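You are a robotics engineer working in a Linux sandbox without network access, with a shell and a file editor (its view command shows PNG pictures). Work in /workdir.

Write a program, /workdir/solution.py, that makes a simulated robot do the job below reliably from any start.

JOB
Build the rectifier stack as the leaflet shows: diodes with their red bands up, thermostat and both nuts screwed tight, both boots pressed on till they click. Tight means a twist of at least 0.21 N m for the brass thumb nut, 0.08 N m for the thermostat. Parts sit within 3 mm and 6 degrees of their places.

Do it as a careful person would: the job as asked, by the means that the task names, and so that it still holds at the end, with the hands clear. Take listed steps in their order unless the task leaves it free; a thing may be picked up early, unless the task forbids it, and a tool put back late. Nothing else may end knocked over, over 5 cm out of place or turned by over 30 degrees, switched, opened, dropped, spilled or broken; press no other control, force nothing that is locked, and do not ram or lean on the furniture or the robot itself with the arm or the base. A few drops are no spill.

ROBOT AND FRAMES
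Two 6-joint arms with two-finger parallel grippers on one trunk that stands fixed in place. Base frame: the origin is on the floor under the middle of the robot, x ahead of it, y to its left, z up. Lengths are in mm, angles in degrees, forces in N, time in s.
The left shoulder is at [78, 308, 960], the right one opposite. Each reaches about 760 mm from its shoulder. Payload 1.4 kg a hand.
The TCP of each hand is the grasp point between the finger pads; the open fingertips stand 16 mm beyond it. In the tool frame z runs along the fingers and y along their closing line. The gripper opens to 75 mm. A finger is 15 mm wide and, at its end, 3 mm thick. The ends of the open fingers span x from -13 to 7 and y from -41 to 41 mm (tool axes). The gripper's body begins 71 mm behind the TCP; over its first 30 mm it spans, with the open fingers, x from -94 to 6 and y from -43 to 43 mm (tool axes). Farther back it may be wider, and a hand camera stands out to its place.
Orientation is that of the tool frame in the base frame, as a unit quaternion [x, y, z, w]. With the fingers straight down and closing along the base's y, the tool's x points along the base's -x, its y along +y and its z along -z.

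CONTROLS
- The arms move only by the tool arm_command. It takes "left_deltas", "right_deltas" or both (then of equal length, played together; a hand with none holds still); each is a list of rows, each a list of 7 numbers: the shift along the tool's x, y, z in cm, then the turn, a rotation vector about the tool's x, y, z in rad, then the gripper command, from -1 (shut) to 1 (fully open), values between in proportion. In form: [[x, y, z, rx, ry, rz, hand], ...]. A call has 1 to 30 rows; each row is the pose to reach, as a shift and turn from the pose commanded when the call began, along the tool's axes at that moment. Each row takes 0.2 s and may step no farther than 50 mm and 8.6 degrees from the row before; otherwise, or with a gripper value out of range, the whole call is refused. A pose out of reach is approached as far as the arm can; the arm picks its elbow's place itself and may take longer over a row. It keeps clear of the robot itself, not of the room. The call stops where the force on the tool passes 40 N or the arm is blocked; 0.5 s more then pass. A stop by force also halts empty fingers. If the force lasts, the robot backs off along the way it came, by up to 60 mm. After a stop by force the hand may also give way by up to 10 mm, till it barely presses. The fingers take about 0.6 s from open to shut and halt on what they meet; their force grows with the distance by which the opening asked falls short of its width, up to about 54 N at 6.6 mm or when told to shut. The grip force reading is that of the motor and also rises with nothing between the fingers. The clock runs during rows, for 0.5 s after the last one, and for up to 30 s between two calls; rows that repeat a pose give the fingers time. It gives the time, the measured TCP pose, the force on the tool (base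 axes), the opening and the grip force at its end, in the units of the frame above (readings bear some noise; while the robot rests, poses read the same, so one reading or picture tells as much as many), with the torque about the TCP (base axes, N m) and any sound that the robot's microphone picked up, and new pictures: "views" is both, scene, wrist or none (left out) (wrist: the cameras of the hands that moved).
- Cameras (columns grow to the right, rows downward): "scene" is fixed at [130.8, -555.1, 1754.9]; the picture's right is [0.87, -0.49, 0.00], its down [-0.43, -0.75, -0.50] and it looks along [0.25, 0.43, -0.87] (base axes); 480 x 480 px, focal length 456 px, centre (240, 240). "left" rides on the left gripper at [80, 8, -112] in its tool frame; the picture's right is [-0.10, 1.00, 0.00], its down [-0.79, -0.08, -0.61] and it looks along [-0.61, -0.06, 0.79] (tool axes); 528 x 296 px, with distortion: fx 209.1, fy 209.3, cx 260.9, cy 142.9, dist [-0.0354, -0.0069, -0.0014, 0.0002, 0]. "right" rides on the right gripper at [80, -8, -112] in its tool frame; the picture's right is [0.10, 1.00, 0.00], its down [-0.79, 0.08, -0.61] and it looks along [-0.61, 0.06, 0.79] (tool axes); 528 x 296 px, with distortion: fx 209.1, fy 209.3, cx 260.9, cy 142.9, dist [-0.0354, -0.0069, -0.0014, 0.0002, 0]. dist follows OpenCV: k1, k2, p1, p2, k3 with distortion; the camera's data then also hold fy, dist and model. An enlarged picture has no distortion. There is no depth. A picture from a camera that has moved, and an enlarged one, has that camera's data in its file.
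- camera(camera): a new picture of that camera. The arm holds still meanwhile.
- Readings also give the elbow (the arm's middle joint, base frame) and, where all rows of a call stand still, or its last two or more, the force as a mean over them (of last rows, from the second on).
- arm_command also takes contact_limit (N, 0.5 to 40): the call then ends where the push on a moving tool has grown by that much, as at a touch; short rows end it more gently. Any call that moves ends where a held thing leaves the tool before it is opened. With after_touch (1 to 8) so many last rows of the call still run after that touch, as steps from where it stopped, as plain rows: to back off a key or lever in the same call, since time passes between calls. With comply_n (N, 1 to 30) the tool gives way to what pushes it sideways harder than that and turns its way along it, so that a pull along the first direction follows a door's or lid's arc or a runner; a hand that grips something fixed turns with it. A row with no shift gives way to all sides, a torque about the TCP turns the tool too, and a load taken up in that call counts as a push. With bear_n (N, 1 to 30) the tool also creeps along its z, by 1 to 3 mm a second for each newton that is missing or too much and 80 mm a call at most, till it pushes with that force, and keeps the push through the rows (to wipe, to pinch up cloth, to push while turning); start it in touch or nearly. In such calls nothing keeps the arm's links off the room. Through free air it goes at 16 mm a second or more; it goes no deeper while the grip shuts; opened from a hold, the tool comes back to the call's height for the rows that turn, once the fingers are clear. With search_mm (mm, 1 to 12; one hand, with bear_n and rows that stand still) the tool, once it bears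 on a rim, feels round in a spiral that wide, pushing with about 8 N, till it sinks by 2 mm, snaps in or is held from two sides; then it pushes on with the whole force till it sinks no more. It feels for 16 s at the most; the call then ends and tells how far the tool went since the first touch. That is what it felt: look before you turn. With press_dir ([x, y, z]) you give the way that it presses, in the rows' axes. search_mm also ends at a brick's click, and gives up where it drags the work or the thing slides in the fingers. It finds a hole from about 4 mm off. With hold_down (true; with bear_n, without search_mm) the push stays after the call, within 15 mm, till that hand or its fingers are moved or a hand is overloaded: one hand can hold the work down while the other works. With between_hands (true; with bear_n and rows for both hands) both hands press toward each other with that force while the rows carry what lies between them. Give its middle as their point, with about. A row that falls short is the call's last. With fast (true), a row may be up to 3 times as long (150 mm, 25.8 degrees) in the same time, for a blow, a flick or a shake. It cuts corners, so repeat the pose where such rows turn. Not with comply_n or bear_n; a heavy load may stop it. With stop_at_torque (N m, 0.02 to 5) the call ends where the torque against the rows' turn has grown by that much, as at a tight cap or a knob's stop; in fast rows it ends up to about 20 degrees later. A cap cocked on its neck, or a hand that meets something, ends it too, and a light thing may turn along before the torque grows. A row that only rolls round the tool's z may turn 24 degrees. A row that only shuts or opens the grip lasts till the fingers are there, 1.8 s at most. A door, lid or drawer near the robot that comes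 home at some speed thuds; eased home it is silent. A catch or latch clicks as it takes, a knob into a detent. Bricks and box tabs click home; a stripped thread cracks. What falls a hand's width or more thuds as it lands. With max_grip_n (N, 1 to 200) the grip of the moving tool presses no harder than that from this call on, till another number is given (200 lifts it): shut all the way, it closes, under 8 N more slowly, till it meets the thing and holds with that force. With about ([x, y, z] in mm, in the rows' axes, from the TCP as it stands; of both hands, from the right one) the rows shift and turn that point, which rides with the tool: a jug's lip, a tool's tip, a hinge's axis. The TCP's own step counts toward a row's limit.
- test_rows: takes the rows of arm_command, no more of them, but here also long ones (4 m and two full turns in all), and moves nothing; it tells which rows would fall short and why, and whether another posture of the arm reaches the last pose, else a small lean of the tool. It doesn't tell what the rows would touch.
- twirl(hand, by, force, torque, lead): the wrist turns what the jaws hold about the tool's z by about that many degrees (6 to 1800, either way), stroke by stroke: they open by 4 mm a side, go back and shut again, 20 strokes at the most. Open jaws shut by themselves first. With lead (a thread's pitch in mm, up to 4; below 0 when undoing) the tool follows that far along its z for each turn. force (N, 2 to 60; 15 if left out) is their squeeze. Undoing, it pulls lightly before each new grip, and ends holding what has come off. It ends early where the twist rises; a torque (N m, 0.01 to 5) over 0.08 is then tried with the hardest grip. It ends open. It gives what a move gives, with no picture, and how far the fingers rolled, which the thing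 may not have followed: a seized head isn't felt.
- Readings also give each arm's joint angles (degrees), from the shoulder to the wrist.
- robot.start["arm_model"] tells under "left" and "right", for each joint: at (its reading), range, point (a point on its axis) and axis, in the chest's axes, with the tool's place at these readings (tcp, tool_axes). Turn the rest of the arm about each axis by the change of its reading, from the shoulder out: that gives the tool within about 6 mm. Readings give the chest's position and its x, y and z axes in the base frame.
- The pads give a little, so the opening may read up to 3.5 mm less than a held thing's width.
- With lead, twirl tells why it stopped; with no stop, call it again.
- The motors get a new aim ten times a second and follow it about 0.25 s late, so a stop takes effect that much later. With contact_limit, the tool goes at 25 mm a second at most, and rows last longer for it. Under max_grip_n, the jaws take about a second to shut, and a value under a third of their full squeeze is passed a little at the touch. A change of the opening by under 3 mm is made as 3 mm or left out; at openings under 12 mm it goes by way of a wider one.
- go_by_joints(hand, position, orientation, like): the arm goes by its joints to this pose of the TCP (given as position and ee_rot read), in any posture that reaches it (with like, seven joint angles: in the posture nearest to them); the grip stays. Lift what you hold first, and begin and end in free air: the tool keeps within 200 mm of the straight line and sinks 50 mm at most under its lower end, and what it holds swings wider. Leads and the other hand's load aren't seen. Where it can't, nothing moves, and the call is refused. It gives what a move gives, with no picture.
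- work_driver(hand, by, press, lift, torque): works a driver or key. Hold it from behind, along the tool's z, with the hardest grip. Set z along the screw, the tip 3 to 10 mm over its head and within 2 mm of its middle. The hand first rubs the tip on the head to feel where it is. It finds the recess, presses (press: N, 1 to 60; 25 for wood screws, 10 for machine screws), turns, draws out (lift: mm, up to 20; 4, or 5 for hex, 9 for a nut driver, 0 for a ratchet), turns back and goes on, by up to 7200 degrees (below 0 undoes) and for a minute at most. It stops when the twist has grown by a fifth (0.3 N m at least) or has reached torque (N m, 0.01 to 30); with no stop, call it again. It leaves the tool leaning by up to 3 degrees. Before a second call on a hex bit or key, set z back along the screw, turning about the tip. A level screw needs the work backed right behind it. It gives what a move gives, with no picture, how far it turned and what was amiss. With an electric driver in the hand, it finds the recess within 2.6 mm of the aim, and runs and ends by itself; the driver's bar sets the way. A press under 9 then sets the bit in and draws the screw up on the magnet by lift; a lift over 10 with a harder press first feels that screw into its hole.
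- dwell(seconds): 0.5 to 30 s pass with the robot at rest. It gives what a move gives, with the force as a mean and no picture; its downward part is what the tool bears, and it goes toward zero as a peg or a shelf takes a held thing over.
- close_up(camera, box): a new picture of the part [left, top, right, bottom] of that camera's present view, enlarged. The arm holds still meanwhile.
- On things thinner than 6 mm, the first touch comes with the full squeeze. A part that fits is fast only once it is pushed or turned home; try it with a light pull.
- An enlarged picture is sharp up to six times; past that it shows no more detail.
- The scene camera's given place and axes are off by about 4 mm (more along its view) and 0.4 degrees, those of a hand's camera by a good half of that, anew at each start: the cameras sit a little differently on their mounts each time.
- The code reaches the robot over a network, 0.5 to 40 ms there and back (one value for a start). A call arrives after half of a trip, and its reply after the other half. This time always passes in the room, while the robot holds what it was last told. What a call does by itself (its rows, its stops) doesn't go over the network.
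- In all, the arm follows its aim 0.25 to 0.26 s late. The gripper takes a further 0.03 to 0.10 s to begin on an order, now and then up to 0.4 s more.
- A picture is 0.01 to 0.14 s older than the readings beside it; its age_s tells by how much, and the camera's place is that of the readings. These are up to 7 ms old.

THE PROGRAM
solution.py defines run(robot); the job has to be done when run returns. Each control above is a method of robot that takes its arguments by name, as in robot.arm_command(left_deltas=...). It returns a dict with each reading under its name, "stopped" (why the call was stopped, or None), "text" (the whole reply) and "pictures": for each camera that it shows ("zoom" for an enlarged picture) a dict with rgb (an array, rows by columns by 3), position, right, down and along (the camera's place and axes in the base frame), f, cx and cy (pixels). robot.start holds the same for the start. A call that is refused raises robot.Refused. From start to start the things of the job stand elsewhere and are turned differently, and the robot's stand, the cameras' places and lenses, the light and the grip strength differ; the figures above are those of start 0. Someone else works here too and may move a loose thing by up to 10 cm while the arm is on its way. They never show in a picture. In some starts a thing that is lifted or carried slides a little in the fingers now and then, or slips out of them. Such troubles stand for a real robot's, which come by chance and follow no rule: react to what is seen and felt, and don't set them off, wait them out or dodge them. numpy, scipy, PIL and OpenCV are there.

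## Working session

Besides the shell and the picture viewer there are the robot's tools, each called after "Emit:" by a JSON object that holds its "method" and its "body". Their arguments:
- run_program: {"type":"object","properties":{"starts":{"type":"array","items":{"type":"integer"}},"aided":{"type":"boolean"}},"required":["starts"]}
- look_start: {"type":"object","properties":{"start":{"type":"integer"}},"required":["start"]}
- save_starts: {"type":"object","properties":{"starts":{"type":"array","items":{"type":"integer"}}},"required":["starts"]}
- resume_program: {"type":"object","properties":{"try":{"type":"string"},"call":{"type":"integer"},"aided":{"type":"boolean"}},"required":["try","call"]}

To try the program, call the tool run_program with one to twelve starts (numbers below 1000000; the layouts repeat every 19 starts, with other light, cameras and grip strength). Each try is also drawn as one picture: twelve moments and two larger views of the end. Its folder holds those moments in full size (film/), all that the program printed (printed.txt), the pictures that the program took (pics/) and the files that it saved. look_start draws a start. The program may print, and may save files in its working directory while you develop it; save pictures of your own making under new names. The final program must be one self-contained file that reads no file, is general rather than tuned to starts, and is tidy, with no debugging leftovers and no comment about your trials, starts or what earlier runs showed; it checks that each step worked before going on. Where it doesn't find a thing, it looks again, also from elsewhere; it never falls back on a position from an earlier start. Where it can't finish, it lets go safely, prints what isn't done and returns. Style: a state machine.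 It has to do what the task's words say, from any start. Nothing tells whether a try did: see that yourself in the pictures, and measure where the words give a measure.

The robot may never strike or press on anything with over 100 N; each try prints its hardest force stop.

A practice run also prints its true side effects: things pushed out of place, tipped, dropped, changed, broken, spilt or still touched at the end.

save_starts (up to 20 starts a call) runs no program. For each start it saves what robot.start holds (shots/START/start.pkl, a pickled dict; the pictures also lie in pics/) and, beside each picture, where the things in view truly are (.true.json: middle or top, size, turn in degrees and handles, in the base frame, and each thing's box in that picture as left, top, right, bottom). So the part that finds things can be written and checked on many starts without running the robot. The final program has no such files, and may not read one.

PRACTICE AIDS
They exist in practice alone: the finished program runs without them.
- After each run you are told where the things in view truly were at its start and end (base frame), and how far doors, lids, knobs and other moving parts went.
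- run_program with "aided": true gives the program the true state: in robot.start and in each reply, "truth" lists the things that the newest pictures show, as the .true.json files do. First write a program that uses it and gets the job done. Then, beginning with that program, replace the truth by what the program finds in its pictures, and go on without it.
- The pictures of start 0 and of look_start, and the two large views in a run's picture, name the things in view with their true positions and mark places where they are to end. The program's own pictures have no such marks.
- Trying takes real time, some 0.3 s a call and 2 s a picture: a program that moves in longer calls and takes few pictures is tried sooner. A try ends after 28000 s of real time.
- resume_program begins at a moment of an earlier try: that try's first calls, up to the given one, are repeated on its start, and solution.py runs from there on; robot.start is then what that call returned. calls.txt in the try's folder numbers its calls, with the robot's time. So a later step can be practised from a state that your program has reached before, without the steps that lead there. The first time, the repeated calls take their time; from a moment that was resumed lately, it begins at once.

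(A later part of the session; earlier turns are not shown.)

```bash
cd /workdir/dev; cat trace.py sum.sh tr.sh ed.py off.py; grep -n "^def \|^class \|    def " kin.py fit.py hand.py calviews.py
```

```text
import pickle, time, io, os, sys, traceback
G=globals(); OUT=open('trace.txt','w'); SNAPS={}; CALLS=[0]
def fmt(v):
    if isinstance(v,(np.ndarray,list,tuple)): return '['+' '.join(fmt(x) for x in v)+']'
    if isinstance(v,(float,np.floating)): return ('%.2f' if abs(v)<1 else '%.1f')%v
    return str(v)
def TR(*x): OUT.write(' '.join(map(fmt,x))+'\n'); OUT.flush()
def extra(r):
    t=r['text']
    if 'chest axes' not in t: return ''
    m=' SHORT'+t[t.index('out of reach')+44:].split('\n')[0][:110] if 'out of reach' in t else ''
    t=t[t.index('chest axes'):]; return m+t[t.index(']]')+2:].replace('\n','|').strip('|')[:200]
class Logged:
    def __init__(s,r): s._r=r; s.start=r.start; s.Refused=r.Refused; s.log=[]
    def __getattr__(s,n):
        f=getattr(s._r,n)
        def g(**k):
            try: r=f(**k)
            except s.Refused as e: TR('   REFUSED',n,str(e)[:200]); raise
            CALLS[0]+=1; s.log.append((CALLS[0],n,k,{a:b for a,b in r.items() if a!='pictures'})); return r
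        return g
NAMED={id(v):k for k,v in list(G.items()) if isinstance(v,(Kind,Grip)) or isinstance(v,type) and v.__module__==Kind.__module__}
for _k,_gs in GRIPS.items():
    for _i,_g in enumerate(_gs): NAMED[id(_g)]='GRIPS[%s][%d]'%(NAMED[id(_k)],_i)
class PK(pickle.Pickler):
    def persistent_id(s,o): return 'ROBOT' if isinstance(o,Logged) else NAMED.get(id(o))
class UPK(pickle.Unpickler):
    def persistent_load(s,n): return eval(n,G)
def snap(job):
    b=io.BytesIO(); v,job.views=job.views,[]; m=job.scene.open_mat
    if m is not None: job.scene.open_mat=SNAPS.setdefault(('mat',id(m)),m) is m and id(m)
    keep=[(a,a.reply,a.lens) for a in job.arms]
    for a in job.arms: a.reply={k:x for k,x in a.reply.items() if k!='pictures'}; a.lens=dict(a.lens,rgb=None)
    PK(b).dump(job); job.views=v; job.scene.open_mat=m
    for a,r,l in keep: a.reply,a.lens=r,l
    return b.getvalue()
def unsnap(S,key):
    job=UPK(io.BytesIO(S[key])).load()
    if job.scene.open_mat is not None: job.scene.open_mat=S[('mat',job.scene.open_mat)]
    for a in job.arms: a.lens['rgb']=np.zeros((296,528,3),'u1')
    return job
def short(T): return T[:3,3].round().astype(int).tolist()
def lean_of(T): return int(np.degrees(np.arccos(-np.clip(T[2,2],-1,1)))*np.sign(-T[2,0]))
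_step=Job.step
def step(job,state):
    SNAPS[(CALLS[0],state.name)]=snap(job); t=time.process_time()
    TR(CALLS[0],state.name,job.part.kind.name if job.part and state.name not in('SURVEY','CHOOSE_PART','TOW','SITE_BASE') else '')
    nxt=_step(job,state); m=job.move
    if state is State.PLAN and m: TR('   move',m.purpose,m.arm.hand,'lean',lean_of(m.tool),'w',m.grip.width,'cost',m.cost,'from',short(job.part.T),'r',int(reaches(job.part.middle)[m.arm.hand=='right']),'lying'*bool(job.part.lying),'to',short(m.target))
    if state is State.SURVEY: TR('   found',' '.join('%s%s%.2f'%(t.kind.name.replace(' ','')[:6],short(t.T)[:2],t.quality) for t in job.scene.things).replace(', ',','),'MISSING',[k.name for k in LOOSE_KINDS if len(job.scene.of(k))<k.count])
    if state is State.SITE_BASE: TR('   base',short(job.scene.base.T),np.degrees(np.arctan2(*job.scene.base.T[1::-1,0])),job.pull)
    if state is State.VERIFY and hasattr(job,'check'): TR('   CHECK',*job.check)
    if nxt in(State.RECOVER,State.FINISH): TR('   TROUBLE',job.trouble)
    if time.process_time()-t>8: TR('   cpu',time.process_time()-t)
    return nxt
Job.step=step
_play=Arm.play
def play(a,commands,openings=None,**o):
    st=_play(a,commands,openings,**o); fr=sys._getframe(1); chain=[]
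    while fr and fr.f_code.co_name!='step': chain.append(fr.f_code.co_name); fr=fr.f_back
    e=extra(a.reply)
    if e or not {'swing','follow_route'}&set(chain):
        TR('   .',CALLS[0],a.hand[0],[c for c in chain if c not in('run','line','play')][0],'z',a.tool[2,3],'lag',a.read()[:3,3]-commands[-1][:3,3],np.degrees(rotvec(a.read()[:3,:3]@commands[-1][:3,:3].T)).round(1).tolist(),'F',a.force.round().astype(int),'tq',a.torque[2],'gap',a.gap,e)
    return st
Arm.play=play
_anchor=Arm.anchor
def anchor(a):
    d=a.adrift; c=a.commanded; _anchor(a)
    if d: TR('   . anchor',CALLS[0],'was',a.commanded[:3,3]-c[:3,3],'now',a.read()[:3,3]-a.commanded[:3,3],extra(a.reply))
Arm.anchor=anchor
_locate=locate
def overlay(views,shape,T,others,name):
    ims=[]
    for v in views[:2]:
        k=2; im=cv2.resize(v.rgb,None,fx=k,fy=k,interpolation=cv2.INTER_CUBIC)
        for u,w in (visible_edges(v,shape,T,others)[1]+.5)*k-.5: cv2.circle(im,(int(u*16),int(w*16)),20,(255,255,0),-1,cv2.LINE_AA,4)
        ims.append(im)
    cv2.imwrite(name,np.hstack(ims)[...,::-1],[cv2.IMWRITE_JPEG_QUALITY,80])
def locate(views,shape,guess,sigma,pivot=None,others=(),*a,**k):
    f=_locate(views,shape,guess,sigma,pivot,others,*a,**k); fr=sys._getframe(1); who=fr.f_code.co_name
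    if who=='<genexpr>': who=fr.f_back.f_code.co_name
    if who not in('<listcomp>','fit_thing','find_base'):
        p=guess[:3,3] if pivot is None else pivot
        key=(CALLS[0],who); best=BEST.get(key,-9); BEST[key]=max(best,f.merit)
        if f.merit>best:
            TR('   ~',CALLS[0],who,'%.2f/%.2f n%d'%(f.merit,f.share,f.count),'d',apply(f.T@inv(guess),p)-p,'r',np.degrees(rotvec(f.T[:3,:3]@guess[:3,:3].T)))
            if who!='calibrate': overlay(views,shape,f.T,others,'o%04d_%s.jpg'%key)
    return f
BEST={}
def run(robot):
    global ROBOT
    ROBOT=robot=Logged(robot); t0=time.process_time()
    try:
        if RESUME:
            S=pickle.load(open('/workdir/runs/%s/snaps.pkl'%RESUME[0],'rb')); job=unsnap(S,RESUME[1:]); CALLS[0]=RESUME[1]
            for a in job.arms:
                old=a.read(); a.reply=robot.start if a.hand+'_position' in robot.start else a.reply
                TR('resume',a.hand,*apart(old,a.read()))
            if 'experiment' in G: experiment(job)
            else: job.run(State[RESUME[2]])
        else: Job(robot).run()
    except Exception: TR(traceback.format_exc()); print(traceback.format_exc()[-600:])
    finally:
        pickle.dump(SNAPS,open('snaps.pkl','wb')); pickle.dump(robot.log,open('log.pkl','wb')); TR('END',CALLS[0],'cpu',time.process_time()-t0)
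#!/bin/bash
# one line per built part: the states that are out of the ordinary
for d in /workdir/runs/$1; do echo "== $(basename $d)"; python3 - $d <<'P'
import sys,re
cur=[]; last=None
for l in open(sys.argv[1]+'/trace.txt'):
    w=l.split()
    if not w: continue
    if w[0].isdigit():
        n,st=w[0],w[1]; part=' '.join(w[2:])
        if st in('SURVEY','TOW','RECOVER','FIND_BASE') and int(n)>95 or st=='TOW' or st==last or st in('SEARCH','MEND'): cur.append(n+st[:5])
        elif st=="INSERT" and False: pass
        elif st=='PLAN' and last in('INSPECT','GRASP'): cur.append(n+last[:4]+'x')
        last=st
    elif w[0]=='.' and len(w)>3 and w[3]=='wiggle': cur.append(w[1]+'wig')
    elif w[0]=='.' and ('stopped' in l or 'heard' in l): cur.append(w[1]+w[3][:5]+':'+l[l.index('stopped' if 'stopped' in l else 'heard'):].split(':')[1][:22].strip())
    elif w[0]=='move' and w[1]!='build': cur.append(n+w[1][:3])
    elif w[0] in('TROUBLE','REFUSED','Traceback') and w[1]!='None': cur.append('!'+' '.join(w[1:])[:70])
    elif w[0]=='found' and not l.strip().endswith('[]'): cur.append(l[l.index('MISSING'):].strip())
    elif w[0]=='CHECK':
        v=[float(x) for x in re.findall(r'-?[\d.]+',l)]
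        if v[0]<.45 or abs(v[3])>2 or v[4]>3: cur.append('CHECK'+str(v))
        if cur: print(' ',n,part+':',*cur)
        cur=[]
    elif w[0]=='END': print(' ',*cur,l.strip())
P
done
#!/bin/bash
# tr.sh RUNGLOB a b : trace lines between calls
awk -v a=$2 -v b=$3 '{ if ($1 ~ /^[0-9]+$/) n=$1; else if (($1=="."||$1=="~") && $2 ~ /^[0-9]+$/) n=$2; if (n>=a && n<=b) print }' /workdir/runs/$1/trace.txt | tr -s ' ' | cut -c1-${4:-150}
def sub(name,*pairs):
    p='/workdir/dev/'+name+'.py'; s=open(p).read()
    for a,b in zip(pairs[::2],pairs[1::2]):
        assert s.count(a)==1,(name,s.count(a),a[:70])
        s=s.replace(a,b)
    open(p,'w').write(s)
def between(name,a,b,new):
    p='/workdir/dev/'+name+'.py'; s=open(p).read(); assert s.count(a)==1,(name,s.count(a),a); i=s.index(a); j=s.index(b,i+1) if b else len(s)
    open(p,'w').write(s[:i]+new+s[j:])
# offline helpers: job=get('026_start5',335,'INSPECT')
from dv import *
os.chdir('/tmp'); sys.path.insert(0,'/workdir/dev')
exec(compile(''.join(open('/workdir/dev/%s.py'%n).read() for n in 'kin fit parts hand arm calviews find plan job trace'.split()),'sol','exec'),globals())
ROBOT=None
def get(run,call,state): return unsnap(pickle.load(open('/workdir/runs/%s/snaps.pkl'%run,'rb')),(call,state))
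kin.py:15:def unit(v):
kin.py:20:def rot(vec):
kin.py:28:def rotvec(R):
kin.py:32:def rot_z(a):
kin.py:37:def rot_y(a):
kin.py:42:def rot_x(a):
kin.py:47:def pose(R=None, p=(0, 0, 0)):
kin.py:54:def inv(T):
kin.py:58:def apply(T, pts):
kin.py:62:def apply_all(poses, pts):
kin.py:66:def shifted(T, d):
kin.py:75:def tool_rot(heading, lean=0.0, roll=0.0):
kin.py:92:def arm_base(hand):
kin.py:96:def arm_chain(hand, q):
kin.py:112:def solve_arm(hand, T):
kin.py:133:def blend(A, B, t):
kin.py:138:def apart(A, B):
fit.py:5:class Shape:
fit.py:8:    def __init__(self):
fit.py:11:    def loop(self, corners, z):
fit.py:16:    def slab(self, corners, z0, z1):
fit.py:19:    def block(self, x0, x1, y0, y1, z0, z1):
fit.py:23:    def ring(self, x, y, z, r):
fit.py:27:    def drum(self, x, y, r, z0, z1, rims=(0, 1)):
fit.py:34:    def add(self, other, x=0.0, y=0.0, z=0.0, edges=True):
fit.py:44:    def outline(self, eye, step):
fit.py:71:    def hides(self, eye, pts, grow=0.0):
fit.py:93:    def hulls(self):
fit.py:99:    def distance(self, pts):
fit.py:112:def rect(x0, x1, y0, y1):
fit.py:119:class View:
fit.py:122:    def __init__(self, picture, T):
fit.py:134:    def eye(self):
fit.py:137:    def project(self, pts):
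fit.py:143:    def rays(self, px):
fit.py:147:    def on_plane(self, px, z):
fit.py:151:    def shows(self, pts, margin=3):
fit.py:157:    def sample(self, px, image=None):
fit.py:164:    def edge_maps(self):
fit.py:184:def hidden(view, pts, others):
fit.py:193:def visible_edges(view, shape, T, others=(), spacing=5.0):
fit.py:208:def find_edges(view, px, normal, reach):
fit.py:229:def twist(T, move, pivot):
fit.py:235:class Fit:
fit.py:238:    def __init__(self, T, share=0.0, count=0, cov=None, pivot=None, cost=0.0):
fit.py:242:    def merit(self):
fit.py:245:    def spread(self, point):
fit.py:253:def refine(views, shape, guess, sigma, pivot, others=(), start=None, reaches=(5, 3.5, 2.5, 2, 2)):
fit.py:285:def best_shifts(view, shape, T, others, reach, count):
fit.py:302:def locate(views, shape, guess, sigma, pivot=None, others=(), reach=25, turns=(0,), tries=3):
hand.py:8:def camera_mount(hand):
hand.py:16:def hand_hulls(gap):
hand.py:28:def hand_balls(hand, gap):
hand.py:43:def body_room(read, opening):
hand.py:51:def hand_mask(view, tool, gap, grow):
hand.py:64:class ArmModel:
hand.py:75:    def __init__(self, hand):
hand.py:81:    def loads(self, q):
hand.py:89:    def bend(self, q):
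hand.py:92:    def foot(self):
hand.py:95:    def lens(self):
hand.py:98:    def camera(self, read):
hand.py:103:    def tool(self, read):
hand.py:106:    def flange(self, tool):
hand.py:110:    def command(self, tool):
hand.py:115:    def slack(self, tool, opening=FULL_GAP):
hand.py:124:    def sensitivity(self, read, point):
hand.py:130:        def turns(axis, origin):
hand.py:139:class Calibration:
hand.py:144:    def __init__(self, models, base):
hand.py:150:    def top(self):
hand.py:153:    def slope(self, hand, read):
hand.py:161:    def doubt(self, hand, read):
hand.py:166:    def gain(self, hand, read, noise):
hand.py:170:    def add(self, hand, view, fit):
hand.py:175:    def improve(self):
hand.py:193:def finger_shape(gap):
calviews.py:3:def base_view_poses(arm, base, rng):
```

```bash
cd /workdir/dev; sed -n 60,141p kin.py; sed -n 1,137p hand.py; sed -n 229,318p fit.py; ls ../runs | tail -20
```

```text
def apply_all(poses, pts):
    return np.asarray(pts, float) @ np.swapaxes(poses[..., :3, :3], -1, -2) + poses[..., None, :3, 3]


def shifted(T, d):
    T = T.copy()
    T[..., :3, 3] += d
    return T


DOWN = np.diag([-1.0, 1.0, -1.0])


def tool_rot(heading, lean=0.0, roll=0.0):
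    """Fingers down, the camera looking along `heading`; `lean` tips the fingers that way."""
    return rot_z(heading) @ rot_y(-lean) @ rot_x(roll) @ DOWN


# -------------------------------------------------------------- kinematics

SIDE = {'left': 1.0, 'right': -1.0}
SHOULDER_Z = 960.0
UPPER_ARM = 264.0
FOREARM = float(np.hypot(245.0, 60.0))
FOREARM_BEND = float(np.arctan2(60.0, 245.0))
JOINT_LOW = np.radians([-148, -88, 2, -88, 2, -118])
JOINT_HIGH = np.radians([173, 118, 175, 88, 178, 118])
WRIST_IN_TOOL = np.array([-44.0, 0.0, -166.3])


def arm_base(hand):
    return np.array([60.0, 300.0 * SIDE[hand], SHOULDER_Z])


def arm_chain(hand, q):
    """Joint points, joint axes and the tool's pose for six joint angles."""
    s = SIDE[hand]
    offsets = ((0, 0, 0), (20, 0, 0), (0, 0, 264), (245, 0, 60), (0, 0, -74), (0, 0, -35.3))
    own_axes = np.array([(0, 0, -s), (0, 1, 0), (0, 1, 0), (0, 1, 0), (s, 0, 0), (0, 0, s)])
    turns = rot((q - np.radians([0, 0, 90, 90, 90, 0]))[..., None] * own_axes)
    R, p = np.eye(3), arm_base(hand)
    points, axes = [], []
    for k in range(6):
        p = p + R @ offsets[k]
        points.append(p)
        axes.append(R @ own_axes[k])
        R = R @ turns[..., k, :, :]
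    return points, axes, pose(R @ DOWN, p + R @ [-44.0, 0, -131.0])


def solve_arm(hand, T):
    """Joint angles (elbow up) for tool poses, and how many mm of reach are left over."""
    s = SIDE[hand]
    wrist = T[..., :3, :3] @ WRIST_IN_TOOL + T[..., :3, 3] - arm_base(hand)
    azimuth = np.arctan2(wrist[..., 1], wrist[..., 0])
    c, n = np.cos(azimuth)[..., None], np.sin(azimuth)[..., None]
    R = T[..., :3, :3] @ DOWN
    ahead, across = c * R[..., 0, :] + n * R[..., 1, :], c * R[..., 1, :] - n * R[..., 0, :]
    pitch = np.arctan2(ahead[..., 2], R[..., 2, 2])
    roll = -np.arcsin(np.clip(across[..., 2], -1, 1))
    spin = np.arctan2(across[..., 0], across[..., 1])
    r = np.hypot(wrist[..., 0], wrist[..., 1]) - 20 + 74 * np.sin(pitch)
    z = wrist[..., 2] + 74 * np.cos(pitch)
    d = np.hypot(r, z)
    elbow = np.arccos(np.clip((d * d - UPPER_ARM ** 2 - FOREARM ** 2) / (2 * UPPER_ARM * FOREARM), -1, 1))
    q2 = np.arctan2(r, z) - np.arctan2(FOREARM * np.sin(elbow), UPPER_ARM + FOREARM * np.cos(elbow))
    q3 = elbow + FOREARM_BEND
    q = np.stack([-s * azimuth, q2, q3, pitch - q2 - q3 + np.pi, np.pi / 2 + s * roll, s * spin], -1)
    return q, UPPER_ARM + FOREARM - d


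def blend(A, B, t):
    """The pose at share t of the straight way from A to B."""
    return pose(A[:3, :3] @ rot(t * rotvec(A[:3, :3].T @ B[:3, :3])), A[:3, 3] + t * (B[:3, 3] - A[:3, 3]))


def apart(A, B):
    """Distance (mm) and angle (degrees) between two poses."""
    cos = (np.trace(A[:3, :3].T @ B[:3, :3]) - 1) / 2
    return np.linalg.norm(A[:3, 3] - B[:3, 3]), np.degrees(np.arccos(np.clip(cos, -1, 1)))

# ---------------------------------------------------------------- the hand

FULL_GAP = 75.0
PLATFORM = Shape().block(-400, 160, -445, 445, 795, 865)


def camera_mount(hand):
    """The pose that the hand's camera is built to have in the tool frame."""
    s = SIDE[hand]
    along = unit([-0.609, -0.0596 * s, 0.7908])
    right = unit(np.cross([-0.787, -0.0772 * s, -0.612], along))
    return pose(np.c_[right, np.cross(along, right), along], (79.6, 7.85 * s, -111.7 + 0.5 * s))


def hand_hulls(gap):
    """Convex pieces of the gripper (tool frame) for an opening."""
    profile = ((16.0, -5.5, 2.5), (-13.0, -34.0, 8.0), (-36.0, -56.0, 18.0), (-58.0, -78.0, 27.0))
    hulls = []
    for s in (-1, 1):
        cuts = [[(x, s * (gap / 2 + y), z) for x in (7.0, back) for y in (0, thick)] for z, back, thick in profile]
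        hulls += [a + b for a, b in zip(cuts, cuts[1:])]
        hulls.append([(x, s * (gap / 2 + y), z) for x in (7, -94) for y in (-50, 27) for z in (-57, -72)])
    hulls.append([(x, y, z) for x in (7, -94) for y in (-48, 48) for z in (-68, -102)])
    return [np.array(h, float) for h in hulls]


def hand_balls(hand, gap):
    """Balls (x, y, z, radius; tool frame) that fill the fingers, the gripper, its camera and the wrist."""
    balls = []
    for s in (-1, 1):
        for z, r in ((14.5, 1.5), (11, 1.8), (7, 2.1), (2, 2.5), (-4, 3.1), (-11, 3.8), (-20, 5.4), (-32, 8), (-48, 11.5)):
            front, back = 6.5 - r, z - 21.5 + 1.4 * r
            for x in np.linspace(back, front, int(np.ceil((front - back) / (3.5 * r))) + 1):
                balls.append((x, s * (gap / 2 + r), z, r))
        balls += [(x, s * (gap / 2 + 17), -64, 10) for x in (-3, -25, -47, -69, -85)]
    balls += [(x, y, -86, 20) for x in (-14, -44, -74) for y in (-26, 0, 26)]
    balls += [(-44, 0, -125, 34), (-44, 0, -172, 48)]
    balls += [(x, 8 * SIDE[hand], -116, r) for x, r in ((10, 7), (32, 7), (54, 7), (83, 20))]
    return np.array(balls, float)


def body_room(read, opening):
    """How much nearer to its own platform the robot would let the hand come, at poses as the motors read them."""
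    half = opening / 2
    balls = np.array([(x, y, z, 17) for x in (-73, -4) for y in (-half - 28, half + 28) for z in (-46, -64)]
                     + [(85, 0, -126, 24), (-44, 0, -188, 32), (0, -half - 5, 16, 16), (0, half + 5, 16, 16)])
    return (PLATFORM.distance(apply_all(read, balls[:, :3])) - balls[:, 3]).min(-1)


def hand_mask(view, tool, gap, grow):
    """The pixels that the gripper hides; `tool` is its pose in the view's frame."""
    mask = np.zeros((view.height, view.width), np.uint8)
    for hull in hand_hulls(gap):
        px = view.project(apply(tool, hull))[0]
        cv2.fillConvexPoly(mask, cv2.convexHull(np.clip(px, -4000, 4000).round().astype(np.int32)), 1)
    k = 2 * int(np.ceil(grow * view.f / 140)) + 1
    return cv2.dilate(mask, cv2.getStructuringElement(cv2.MORPH_ELLIPSE, (k, k))) > 0


# ------------------------------------------------------------- calibration


class ArmModel:
    """Where the camera and the fingers truly are for a pose that the motors read.

    The unknowns are six joint offsets, the sag of four joints under their load,
    the pose of the arm's foot and the pose of the camera on its mount.
    """

    USUAL = np.r_[np.zeros(6), 0.04, 0.05, 0.35, 0.8, 0, 0, 0, 0, -0.9, 0, np.zeros(6)]
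    DOUBT = np.r_[0.8, 0.8, 0.8, 2.2, 2, 2.2, 0.05, 0.2, 0.4, 0.3, 5, 4, 4, 0.5, 0.7, 0.5, 2.5, 2.5, 3, 0.25, 0.25, 0.25]
    MASSES = np.array([0.0, 1.4, 1.0, 0.47, 0.4, 0.9])

    def __init__(self, hand):
        self.hand = hand
        self.x = self.USUAL.copy()
        self.mount = camera_mount(hand)
        self.fingers = inv(self.mount)

    def loads(self, q):
        """Gravity's torque on each joint (N m)."""
        p, axes, T = map(np.array, arm_chain(self.hand, q))
        middles = np.array([p[1], (p[1] + p[2]) / 2, (p[2] + p[3]) / 2, p[4], p[5], apply(T, [-44, 0, -90])])
        mass = np.cumsum(self.MASSES[::-1])[::-1, None]
        lever = np.cumsum((self.MASSES[:, None] * middles)[::-1], 0)[::-1] - mass * p
        return 0.00981 * (axes[:, 1] * lever[:, 0] - axes[:, 0] * lever[:, 1])

    def bend(self, q):
        return np.radians(self.x[:6] + np.r_[0, self.x[6:10], 0] * self.loads(q))

    def foot(self):
        return twist(np.eye(4), np.r_[self.x[10:13], np.radians(self.x[13:16])], arm_base(self.hand))

    def lens(self):
        return self.mount @ pose(rot(np.radians(self.x[19:22])), self.x[16:19])

    def camera(self, read):
        """The true pose of the camera for a tool pose as read."""
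        q = solve_arm(self.hand, read)[0]
        return self.foot() @ arm_chain(self.hand, q + self.bend(q))[2] @ self.lens()

    def tool(self, read):
        return self.camera(read) @ self.fingers

    def flange(self, tool):
        """The poses to solve the arm for, to have the fingers truly at `tool`."""
        return inv(self.foot()) @ tool @ inv(self.lens() @ self.fingers)

    def command(self, tool):
        """The pose to command, to have the fingers truly at `tool`."""
        q = solve_arm(self.hand, self.flange(tool))[0]
        return arm_chain(self.hand, q - self.bend(q - self.bend(q)))[2]

    def slack(self, tool, opening=FULL_GAP):
        """Room left to the limits of the arm and to the robot's body at true tool poses (mm or degrees)."""
        q, spare = solve_arm(self.hand, self.flange(tool))
        q = q - np.radians(self.x[:6])
        q_room = np.degrees(np.minimum(q - JOINT_LOW, JOINT_HIGH - q))
        elbow = np.degrees(q[..., 2] - FOREARM_BEND) + min(self.x[2], 0) - 6
        body = body_room(arm_chain(self.hand, q)[2], opening) - 3
        return np.min([elbow, q_room.min(-1), np.where(spare > 0, np.inf, spare - 6), body], 0)

    def sensitivity(self, read, point):
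        """How a point that rides with the camera shifts and turns with each unknown."""
        q = solve_arm(self.hand, read)[0]
        p, axes, T = map(np.array, arm_chain(self.hand, q + self.bend(q)))
        camera = T @ self.lens()

        def turns(axis, origin):
            return np.radians(np.c_[np.cross(axis, point - origin), axis])

        joints = turns(axes, p)
        return np.vstack([joints, (joints * self.loads(q)[:, None])[1:5],
                          np.eye(3, 6), turns(np.eye(3), arm_base(self.hand)),
                          np.c_[camera[:3, :3].T, np.zeros((3, 3))], turns(camera[:3, :3].T, camera[:3, 3])]).T

def twist(T, move, pivot):
    """T after a shift move[:3] and a turn move[3:] about the pivot, both in base axes."""
    R = rot(move[3:])
    return pose(R, pivot + move[:3] - R @ pivot) @ T


class Fit:
    """A fitted pose, the share of edge points that agree with it, and its spread."""

    def __init__(self, T, share=0.0, count=0, cov=None, pivot=None, cost=0.0):
        self.T, self.share, self.count, self.cov, self.pivot, self.cost = T, share, count, cov, pivot, cost

    @property
    def merit(self):
        return self.share - 0.006 * self.cost

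    def spread(self, point):
        """Standard deviations (x, y, z) of where the fit puts a point."""
        if self.cov is None:
            return np.full(3, np.inf)
        J = np.c_[np.eye(3), np.cross(np.eye(3), point - self.pivot).T]
        return np.sqrt(np.diag(J @ self.cov @ J.T))


def refine(views, shape, guess, sigma, pivot, others=(), start=None, reaches=(5, 3.5, 2.5, 2, 2)):
    """Robust least-squares fit of a shape's edges; sigma holds the doubt in the guess (mm, degrees)."""
    prior = np.diag(1 / (np.asarray(sigma, float) * np.repeat([1, np.pi / 180], 3)) ** 2)
    move = np.zeros(6) if start is None else start.copy()
    for reach in reaches:
        T = twist(guess, move, pivot)
        rows, offsets, clears = [], [], []
        for view in views:
            pts, px, normal = visible_edges(view, shape, T, others)
            if len(pts) < 3:
                continue
            offset, clear = find_edges(view, px, normal, reach)
            depth = view.project(pts)[1]
            across = np.c_[normal, -(normal * (px - view.centre)).sum(1) / view.f] * (view.f / depth)[:, None]
            across = across @ view.T[:3, :3].T
            rows.append(np.c_[across, np.cross(pts - pivot - move[:3], across)])
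            offsets.append(offset)
            clears.append(clear)
        if sum(map(len, rows)) < 10:
            return Fit(T)
        J, offset, clear = np.vstack(rows), np.concatenate(offsets), np.concatenate(clears)
        step = np.zeros(6)
        for scale in (reach / 2, reach / 3, reach / 4, reach / 5):
            w = clear / (1 + ((offset - J @ step) / scale) ** 2) ** 2 / 0.6 ** 2
            H = J.T @ (w[:, None] * J) + prior
            step = np.linalg.solve(H, J.T @ (w * offset) - prior @ move)
        move += step
    agree = clear * np.exp(-0.5 * ((offset - J @ step) / 0.7) ** 2)
    return Fit(twist(guess, move, pivot), agree.mean(), len(agree), np.linalg.inv(H), pivot,
               min(move @ prior @ move, 60.0))


def best_shifts(view, shape, T, others, reach, count):
    """The shifts in the picture (pixels) at which the shape's edges match best."""
    pts, px, normal = visible_edges(view, shape, T, others)
    if len(pts) < 10:
        return [], None
    keep = np.linspace(0, len(pts) - 1, min(len(pts), 260)).astype(int)
    maps = [np.pad(m, reach, constant_values=0.1) for m in view.edge_maps()]
    bins = (np.arctan2(normal[keep, 1], normal[keep, 0]) * 12 / np.pi).round().astype(int) % 12
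    total = np.zeros((2 * reach + 1,) * 2, np.float32)
    for (u, v), k in zip(px[keep].round().astype(int), bins):
        total += maps[k][v:v + 2 * reach + 1, u:u + 2 * reach + 1]
    total /= len(keep)
    tops = np.argwhere(total >= cv2.dilate(total, np.ones((7, 7), np.uint8)))
    tops = tops[np.argsort(-total[tops[:, 0], tops[:, 1]])[:count]]
    return [(total[v, u], np.array([u, v]) - reach) for v, u in tops], pts.mean(0)


def locate(views, shape, guess, sigma, pivot=None, others=(), reach=25, turns=(0,), tries=3):
    """Search `reach` pixels around the guess, at each of the turns about the vertical, then refine."""
    view = views[0]
    pivot = guess[:3, 3] if pivot is None else pivot
    doubt = np.diag((np.asarray(sigma, float) * np.repeat([1, np.pi / 180], 3)) ** 2)
    starts = []
    for turn in np.radians(turns):
        base = np.r_[np.cross(turn * UP, pivot - guess[:3, 3]), turn * UP]
        shifts, middle = best_shifts(view, shape, twist(guess, base, pivot), others, int(reach), tries)
        for score, shift in shifts:
            at = view.project(middle)[0]
            basis = np.r_[np.eye(3), np.cross(np.eye(3), middle - pivot)]
            J = ((view.project(middle + 0.01 * basis)[0] - at) / 0.01).T
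            starts.append((score, base + doubt @ J.T @ np.linalg.solve(J @ doubt @ J.T + 0.01 * np.eye(2), shift)))
    starts = [s for _, s in sorted(starts, key=lambda s: -s[0])[:tries]] + [np.zeros(6)]
    fits = [refine(views, shape, guess, sigma, pivot, others, s, (8, 6, 4, 3, 2.5, 2, 2)) for s in starts]
    return max(fits, key=lambda f: f.merit)
019_start2
020_start2
021_start2
022_start2
023_start2
024_start2
025_start8
026_start2
026_start5
027_start5
028_start5
029_start57
029_start58
029_start60
029_start62
031_start62
032_start1
032_start2
032_start3
032_start7
```

View /workdir/start0/pics/000_scene.png

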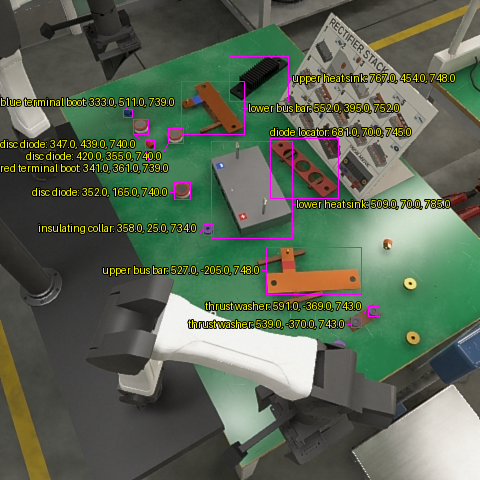

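```bash
cd /workdir/dev; ./sum.sh '029*' | cut -c1-260; grep -n "SCREW\|PRESS" ../runs/029_start58/trace.txt ../runs/029_start60/trace.txt ../runs/029_start62/trace.txt | cut -c1-100
```

```text
== 029_start57
  90rel 105rel 120TOW 130rel 138INSPx 138rel 145GRASx 145rel 152SURVE 192rel 199INSPx 199SURVE 239SURVE 279SURVE !no grasp was found for the thermostat END 321 cpu 107.6
== 029_start58
  90TOW 100rel 102INSPx 102rel 144strok:the held thing left t !arm_command row 2 steps farther than a row can; nothing moved !row 2 steps farther than a row can; nothing moved 144RECOV 147SURVE MISSING [thermostat] 187SURVE MISSING [thermostat] 227SURVE MISSIN
== 029_start60
  193 thermostat: 91rel 106rel 121TOW 133rel 149rel
  278 lower bar: 266wig 276wig
  393 locator: 282rel 284INSPx 284dra 291SURVE 331dra 371wig 381wig 391wig
  415 diode: CHECK[0.71, -0.53, 0.81, -2.4, 0.42]
  535 upper bar: 485wig 495wig 505wig 515wig 525wig
  682 upper heat sink: 539dra 548GRASx 548dra 562rel 564INSPx 564rel 574follo:the held thing left t !stopped in row 5 (left hand): the held thing left the tool; the comman 574RECOV 577SURVE 617rel 619INSPx 619rel 660wig 670wig 680wig
  749 washer: 732INSPx
  772 washer: 755INSPx
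  935 blue boot: 852rel 855INSPx 855rel 871rel 877grasp:the force on the tool 880GRASx 880rel 895rel 934press:snap|stops so far
  939rel 950set_d:the held thing left t 952grip:thud, thud|stops so f 960SURVE 1000SURVE MISSING [red boot] 1040SURVE MISSING [red boot] 1080SURVE 1120SURVE MISSING [red boot] 1160SURVE MISSING [red boot] !no red boot was found END 1202 cpu 214.0
== 029_start62
  150 thermostat: 91rel 98GRASx 98rel 113rel
  203 sleeve: 190wig 195ALIGN
  234wig 244wig 254wig 264wig 274wig 284wig 294wig !the lower bar does not go on 296RECOV 312rise:the held thing left t !the lower bar did not come up 312RECOV 315SURVE 380wig !the lower bar does not go on 382RECOV 399follo:the held thing left t !stopped in ro
../runs/029_start58/trace.txt:89:135 SCREW thermostat
../runs/029_start60/trace.txt:148:184 SCREW thermostat
../runs/029_start60/trace.txt:842:793 SCREW nut
../runs/029_start60/trace.txt:888:832 SCREW nut
../runs/029_start60/trace.txt:1014:929 PRESS blue boot
../runs/029_start62/trace.txt:98:141 SCREW thermostat
```

```bash
cd /workdir/dev; ./tr.sh 029_start60 176 194 170; ./tr.sh 029_start60 785 814 170;  ./tr.sh 029_start60 920 937 170; ./tr.sh 029_start58 128 146 200
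```

```text
 ~ 176 look_in_hand 0.52/0.53 n127 d [-0.98 -0.11 -1.3] r [-0.41 0.21 0.08]
 ~ 176 look_in_hand 0.52/0.53 n127 d [-0.98 -0.11 -1.3] r [-0.44 0.21 0.03]
177 ALIGN thermostat
 ~ 179 look_in_hand 0.59/0.59 n126 d [0.04 0.00 -0.18] r [-0.06 -0.06 0.01]
 ~ 179 look_at_base 0.80/0.80 n245 d [-0.44 0.34 -0.03] r [0.23 -0.02 0.04]
 . 180 l align z 811.2 lag [-0.40 -0.58 0.07] [0.00 0.10 0.10] F [-3 4 0] tq -0.03 gap 20.7 
 . 181 l settle z 810.2 lag [-0.18 -0.14 -0.25] [0.30 0.20 -0.00] F [2 -1 0] tq 0.04 gap 20.7 
 . 182 l settle z 809.7 lag [0.34 0.49 -0.96] [0.20 -0.00 -0.10] F [-1 1 -1] tq -0.05 gap 20.7 
 . 183 l settle z 810.4 lag [0.15 0.33 -0.98] [-0.10 0.10 -0.10] F [-4 3 1] tq 0.04 gap 20.7 
183 INSERT thermostat
 . 184 l insert z 802.8 lag [-0.64 -0.24 -1.1] [0.00 -0.10 -0.00] F [1 -1 0] tq -0.03 gap 20.7 
184 SCREW thermostat
 . 185 l stroke z 802.9 lag [0.04 -0.35 1.6] [-0.20 0.00 0.40] F [1 0 2] tq 0.03 gap 20.7 
 . 186 l stroke z 799.7 lag [-0.34 -1.5 -0.06] [-0.00 -0.10 0.30] F [0 0 0] tq 0.02 gap 20.7 
 . 187 l stroke z 799.8 lag [0.57 0.29 0.42] [-0.20 -0.30 0.40] F [2 -2 1] tq 0.05 gap 20.7 
 . 188 l stroke z 798.7 lag [-0.03 -1.0 -0.68] [-0.10 0.00 0.10] F [-2 2 -1] tq 0.00 gap 20.7 
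 . 189 l stroke z 798.7 lag [0.37 -0.11 -0.68] [-0.00 -0.10 0.30] F [0 0 0] tq 0.00 gap 20.7 
 . 190 l stroke z 799.1 lag [-0.43 -1.1 -0.28] [-0.20 -0.20 0.30] F [0 0 -1] tq 0.01 gap 20.7 
 . 191 l stroke z 799.4 lag [0.37 -0.41 0.02] [-0.20 0.10 0.40] F [-1 1 0] tq 0.02 gap 20.7 
 . 192 l stroke z 799.8 lag [-0.43 -1.4 0.42] [-0.60 0.50 1.6] F [1 -2 1] tq 0.25 gap 20.7 
 . 193 l stroke z 799.7 lag [-0.73 -2.0 0.32] [-0.70 0.30 1.6] F [1 -2 1] tq 0.25 gap 20.7 
193 VERIFY thermostat
 . 194 l grip z 798.6 lag [-1.3 -0.81 -0.78] [-0.70 0.20 0.70] F [2 -1 0] tq 0.02 gap 30.6 
 ~ 785 look_in_hand 0.65/0.65 n94 d [-0.03 -0.05 -0.26] r [-0.64 -0.12 0.10]
786 ALIGN nut
 ~ 788 look_in_hand 0.70/0.70 n91 d [-0.01 -0.07 0.06] r [0.11 0.12 -0.02]
 ~ 788 look_at_base 0.75/0.75 n50 d [1.5 1.0 -0.26] r [0.04 -0.09 -0.14]
 . 789 l align z 862.9 lag [-0.63 -0.58 0.04] [-0.10 0.20 -0.10] F [2 -2 -1] tq -0.02 gap 27.9 
 . 790 l settle z 864.3 lag [0.13 -1.3 0.12] [-0.10 0.10 0.20] F [-4 3 -1] tq -0.01 gap 27.9 
 . 791 l settle z 863.5 lag [0.39 -0.66 -0.60] [-0.10 0.20 0.10] F [2 -1 0] tq 0.02 gap 27.9 
 . 792 l settle z 863.9 lag [0.55 -0.05 -0.92] [-0.10 0.30 0.10] F [0 0 -2] tq -0.01 gap 27.9 
792 INSERT nut
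 . 793 l insert z 857.5 lag [-0.21 0.08 -0.10] [-0.20 0.40 0.10] F [-1 1 -1] tq -0.03 gap 27.9 
793 SCREW nut
 . 794 l stroke z 854.4 lag [-0.86 -1.4 -1.7] [0.10 0.50 0.30] F [-3 3 -4] tq -0.01 gap 27.6 
 . 795 l stroke z 855.5 lag [-0.65 -0.97 1.0] [0.20 0.10 0.40] F [0 -2 0] tq 0.06 gap 27.6 
 . 796 l stroke z 853.5 lag [-0.64 -0.24 0.52] [0.20 -0.10 0.30] F [3 -2 2] tq 0.05 gap 27.6 
 . 797 l stroke z 850.7 lag [-0.13 -0.02 -0.87] [0.20 -0.00 0.50] F [4 -2 0] tq -0.01 gap 27.6 
 . 798 l stroke z 848.7 lag [-0.62 -0.69 -1.3] [0.10 -0.10 0.20] F [1 0 0] tq 0.01 gap 27.6 
 . 799 l stroke z 847.6 lag [-0.11 -0.26 -0.97] [0.10 0.30 0.30] F [-2 -1 0] tq 0.04 gap 27.9 
 . 800 l stroke z 846.5 lag [-0.30 -0.24 -0.46] [0.10 -0.30 0.50] F [4 -3 0] tq 0.04 gap 27.6 
 . 801 l stroke z 844.1 lag [0.01 -0.21 -1.5] [0.00 0.10 0.20] F [4 -3 0] tq 0.03 gap 27.6 
 . 802 l stroke z 843.8 lag [0.21 0.09 -1.4] [0.10 0.10 0.30] F [-5 2 0] tq -0.03 gap 27.9 
 . 803 l stroke z 844.1 lag [-0.09 -0.71 -1.1] [0.20 0.20 0.40] F [-5 2 -3] tq 0.05 gap 27.6 
 . 804 l stroke z 843.9 lag [-0.09 -0.51 -1.3] [0.20 0.20 0.40] F [1 0 -1] tq -0.03 gap 27.6 
 . 805 l stroke z 844.8 lag [-0.09 0.69 -0.33] [0.10 -0.30 0.20] F [6 -3 2] tq 0.03 gap 27.9 
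 . 806 l stroke z 845.1 lag [-0.09 0.39 -0.13] [0.30 0.00 0.20] F [-7 4 0] tq 0.00 gap 27.6 
 . 807 l stroke z 845.2 lag [-0.19 0.29 0.07] [-0.00 -0.30 0.20] F [2 -2 1] tq 0.03 gap 27.3 
 . 808 l stroke z 845.4 lag [-0.29 -0.41 0.17] [0.20 -0.00 0.50] F [-2 1 0] tq 0.01 gap 27.9 
 . 809 l stroke z 844.9 lag [-0.39 -0.51 -0.23] [-0.30 -0.10 1.1] F [2 -3 -1] tq 0.09 gap 27.3 
 . 810 l stroke z 845.5 lag [-1.2 -1.7 0.37] [-0.40 0.50 3.3] F [-3 1 0] tq 0.53 gap 27.9 
 . 811 l stroke z 845.0 lag [-1.3 -1.5 -0.13] [-0.50 0.50 3.4] F [-8 4 1] tq 0.50 gap 27.9 
811 VERIFY nut
 . 812 l grip z 844.7 lag [0.71 -1.5 -0.43] [-0.30 -0.10 0.50] F [2 0 0] tq 0.04 gap 37.8 
 . 813 l rise z 874.0 lag [-1.9 -0.65 -1.2] [-0.20 0.10 0.00] F [2 -2 0] tq -0.01 gap 37.8 
 . 920 l rise z 780.9 lag [-0.62 -0.73 -1.5] [0.00 0.10 0.00] F [0 0 -2] tq -0.05 gap 18.0 stops so far: 1, the hardest at 45 N
920 CARRY blue boot
 ~ 921 look_in_hand 0.78/0.78 n89 d [-1.3 -0.13 -0.48] r [0.01 0.09 -0.00]
 . 922 l follow_route z 830.2 lag [-2.3 0.72 0.64] [-0.10 -0.20 0.20] F [1 -2 1] tq 0.02 gap 18.0 stops so far: 1, the hardest at 45 N
922 ALIGN blue boot
 ~ 924 look_in_hand 0.86/0.86 n91 d [0.07 0.05 -0.06] r [-0.09 -0.18 0.01]
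 ~ 924 look_at_base 0.79/0.79 n136 d [0.97 0.79 0.48] r [-0.00 -0.36 -0.23]
 . 925 l align z 822.8 lag [-2.2 0.61 1.8] [-0.10 -0.30 -0.00] F [1 -1 0] tq 0.06 gap 18.0 stops so far: 1, the hardest at 45 N
 . 926 l settle z 820.4 lag [-2.0 -0.01 0.56] [-0.00 -0.40 -0.30] F [-1 0 0] tq 0.01 gap 18.0 stops so far: 1, the hardest at 45 N
 . 927 l settle z 820.9 lag [-0.73 0.16 -0.19] [-0.20 -0.40 -0.20] F [-2 1 0] tq -0.01 gap 18.0 stops so far: 1, the hardest at 45 N
 . 928 l settle z 821.7 lag [-0.88 0.05 -0.13] [-0.10 0.10 -0.10] F [1 0 0] tq 0.00 gap 18.0 stops so far: 1, the hardest at 45 N
928 INSERT blue boot
 . 929 l insert z 815.8 lag [0.02 -0.34 1.5] [-0.10 0.10 -0.10] F [0 -1 1] tq -0.03 gap 18.0 stops so far: 1, the hardest at 45 N
929 PRESS blue boot
 . 930 l grip z 815.4 lag [-0.28 -0.44 1.1] [0.20 -0.10 -0.30] F [0 0 0] tq -0.03 gap 17.7 stops so far: 1, the hardest at 45 N
 . 931 l press z 805.5 lag [-0.45 0.31 0.99] [0.10 -0.20 -0.10] F [1 -1 1] tq 0.01 gap 17.7 stops so far: 1, the hardest at 45 N
 . 932 l press z 802.3 lag [-0.88 -0.52 2.8] [0.20 -0.20 -0.20] F [0 0 5] tq -0.01 gap 17.7 stops so far: 1, the hardest at 45 N
 . 933 l press z 801.4 lag [-0.74 0.22 5.0] [0.20 -0.20 -0.10] F [-1 0 10] tq -0.02 gap 17.7 stops so far: 1, the hardest at 45 N
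 . 934 l press z 800.1 lag [-0.79 -0.43 6.7] [0.40 -0.20 -0.20] F [-3 2 13] tq -0.03 gap 17.7 heard: snap|stops so far: 1, the hardest at 45 N
 . 935 l press z 801.4 lag [-0.57 -0.31 2.4] [0.40 -0.30 -0.20] F [0 0 4] tq -0.01 gap 18.0 stops so far: 1, the hardest at 45 N
935 VERIFY blue boot
 . 936 l grip z 800.7 lag [-1.2 -0.41 1.7] [-0.00 0.10 -0.20] F [0 0 1] tq -0.02 gap 27.9 stops so far: 1, the hardest at 45 N
 . 937 l rise z 827.9 lag [-1.7 0.14 -1.1] [-0.00 0.10 -0.20] F [0 0 -1] tq 0.02 gap 27.9 stops so far: 1, the hardest at 45 N
128 ALIGN thermostat
 ~ 130 look_in_hand 0.59/0.60 n126 d [-0.26 -0.17 0.46] r [0.58 -0.02 -0.13]
 ~ 130 look_at_base 0.67/0.68 n222 d [-0.50 1.6 1.3] r [0.07 -0.29 0.42]
 . 131 l align z 810.8 lag [-0.43 0.35 -0.43] [-0.10 0.10 0.10] F [0 1 1] tq -0.01 gap 20.8 
 . 132 l settle z 811.3 lag [-0.28 0.75 -1.8] [-0.20 -0.00 0.10] F [2 -1 0] tq -0.01 gap 20.8 
 . 133 l settle z 814.1 lag [0.66 0.67 -0.32] [0.00 0.00 0.00] F [-1 1 0] tq 0.01 gap 20.8 
 . 134 l settle z 812.9 lag [0.41 1.2 -0.07] [0.20 0.20 -0.00] F [1 0 0] tq -0.02 gap 20.8 
134 INSERT thermostat
 . 135 l insert z 806.2 lag [-0.58 0.02 1.0] [-0.10 0.10 -0.10] F [0 0 1] tq 0.00 gap 20.8 
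135 SCREW thermostat
 . 136 l stroke z 804.4 lag [-0.27 -2.9 -0.23] [-1.1 0.10 0.20] F [1 -2 1] tq 0.01 gap 20.5 
 . 137 l stroke z 802.3 lag [-0.46 -2.8 -0.83] [-0.80 -0.10 0.20] F [3 -1 -1] tq -0.01 gap 20.5 
 . 138 l stroke z 800.6 lag [-0.16 -2.5 -1.0] [-0.80 0.20 0.30] F [1 -2 0] tq 0.03 gap 20.7 
 . 139 l stroke z 800.9 lag [-0.16 -2.7 -0.66] [-0.90 0.20 0.40] F [-3 -1 0] tq 0.04 gap 20.5 
 . 140 l stroke z 800.7 lag [-0.16 -2.9 -0.86] [-1.0 0.20 0.20] F [2 -1 0] tq 0.03 gap 20.5 
 . 141 l stroke z 800.9 lag [-0.16 -3.0 -0.66] [-0.90 0.40 0.10] F [-2 0 0] tq 0.04 gap 20.7 
 . 142 l stroke z 800.8 lag [-0.06 -2.7 -0.76] [-0.70 0.20 0.30] F [0 -3 1] tq 0.04 gap 20.5 
 . 143 l stroke z 801.2 lag [-0.46 -0.71 -0.46] [-0.40 0.30 1.5] F [-2 1 0] tq 0.19 gap 20.7 
 . 144 l stroke z 802.4 lag [13.6 -8.2 1.6] [-5.7 0.30 71.7] F [1 0 2] tq -0.04 gap 0.00 stopped in row 18 (left hand): the held thing left the tool; the commanded pose is now the measured one
 REFUSED arm_command row 2 steps farther than a row can; nothing moved
 TROUBLE row 2 steps farther than a row can; nothing moved
144 RECOVER thermostat
 . 145 l grip z 803.0 lag [1.5 -1.5 0.70] [-0.30 -0.40 -0.00] F [0 0 0] tq -0.01 gap 0.00 
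 . 146 l rise z 851.3 lag [-0.67 0.20 -1.2] [-0.10 0.10 -0.00] F [0 0 -2] tq -0.01 gap 0.00 
 . anchor 147 was [-0.67 0.20 -1.2] now [-0.10 -0.20 0.00] 
```

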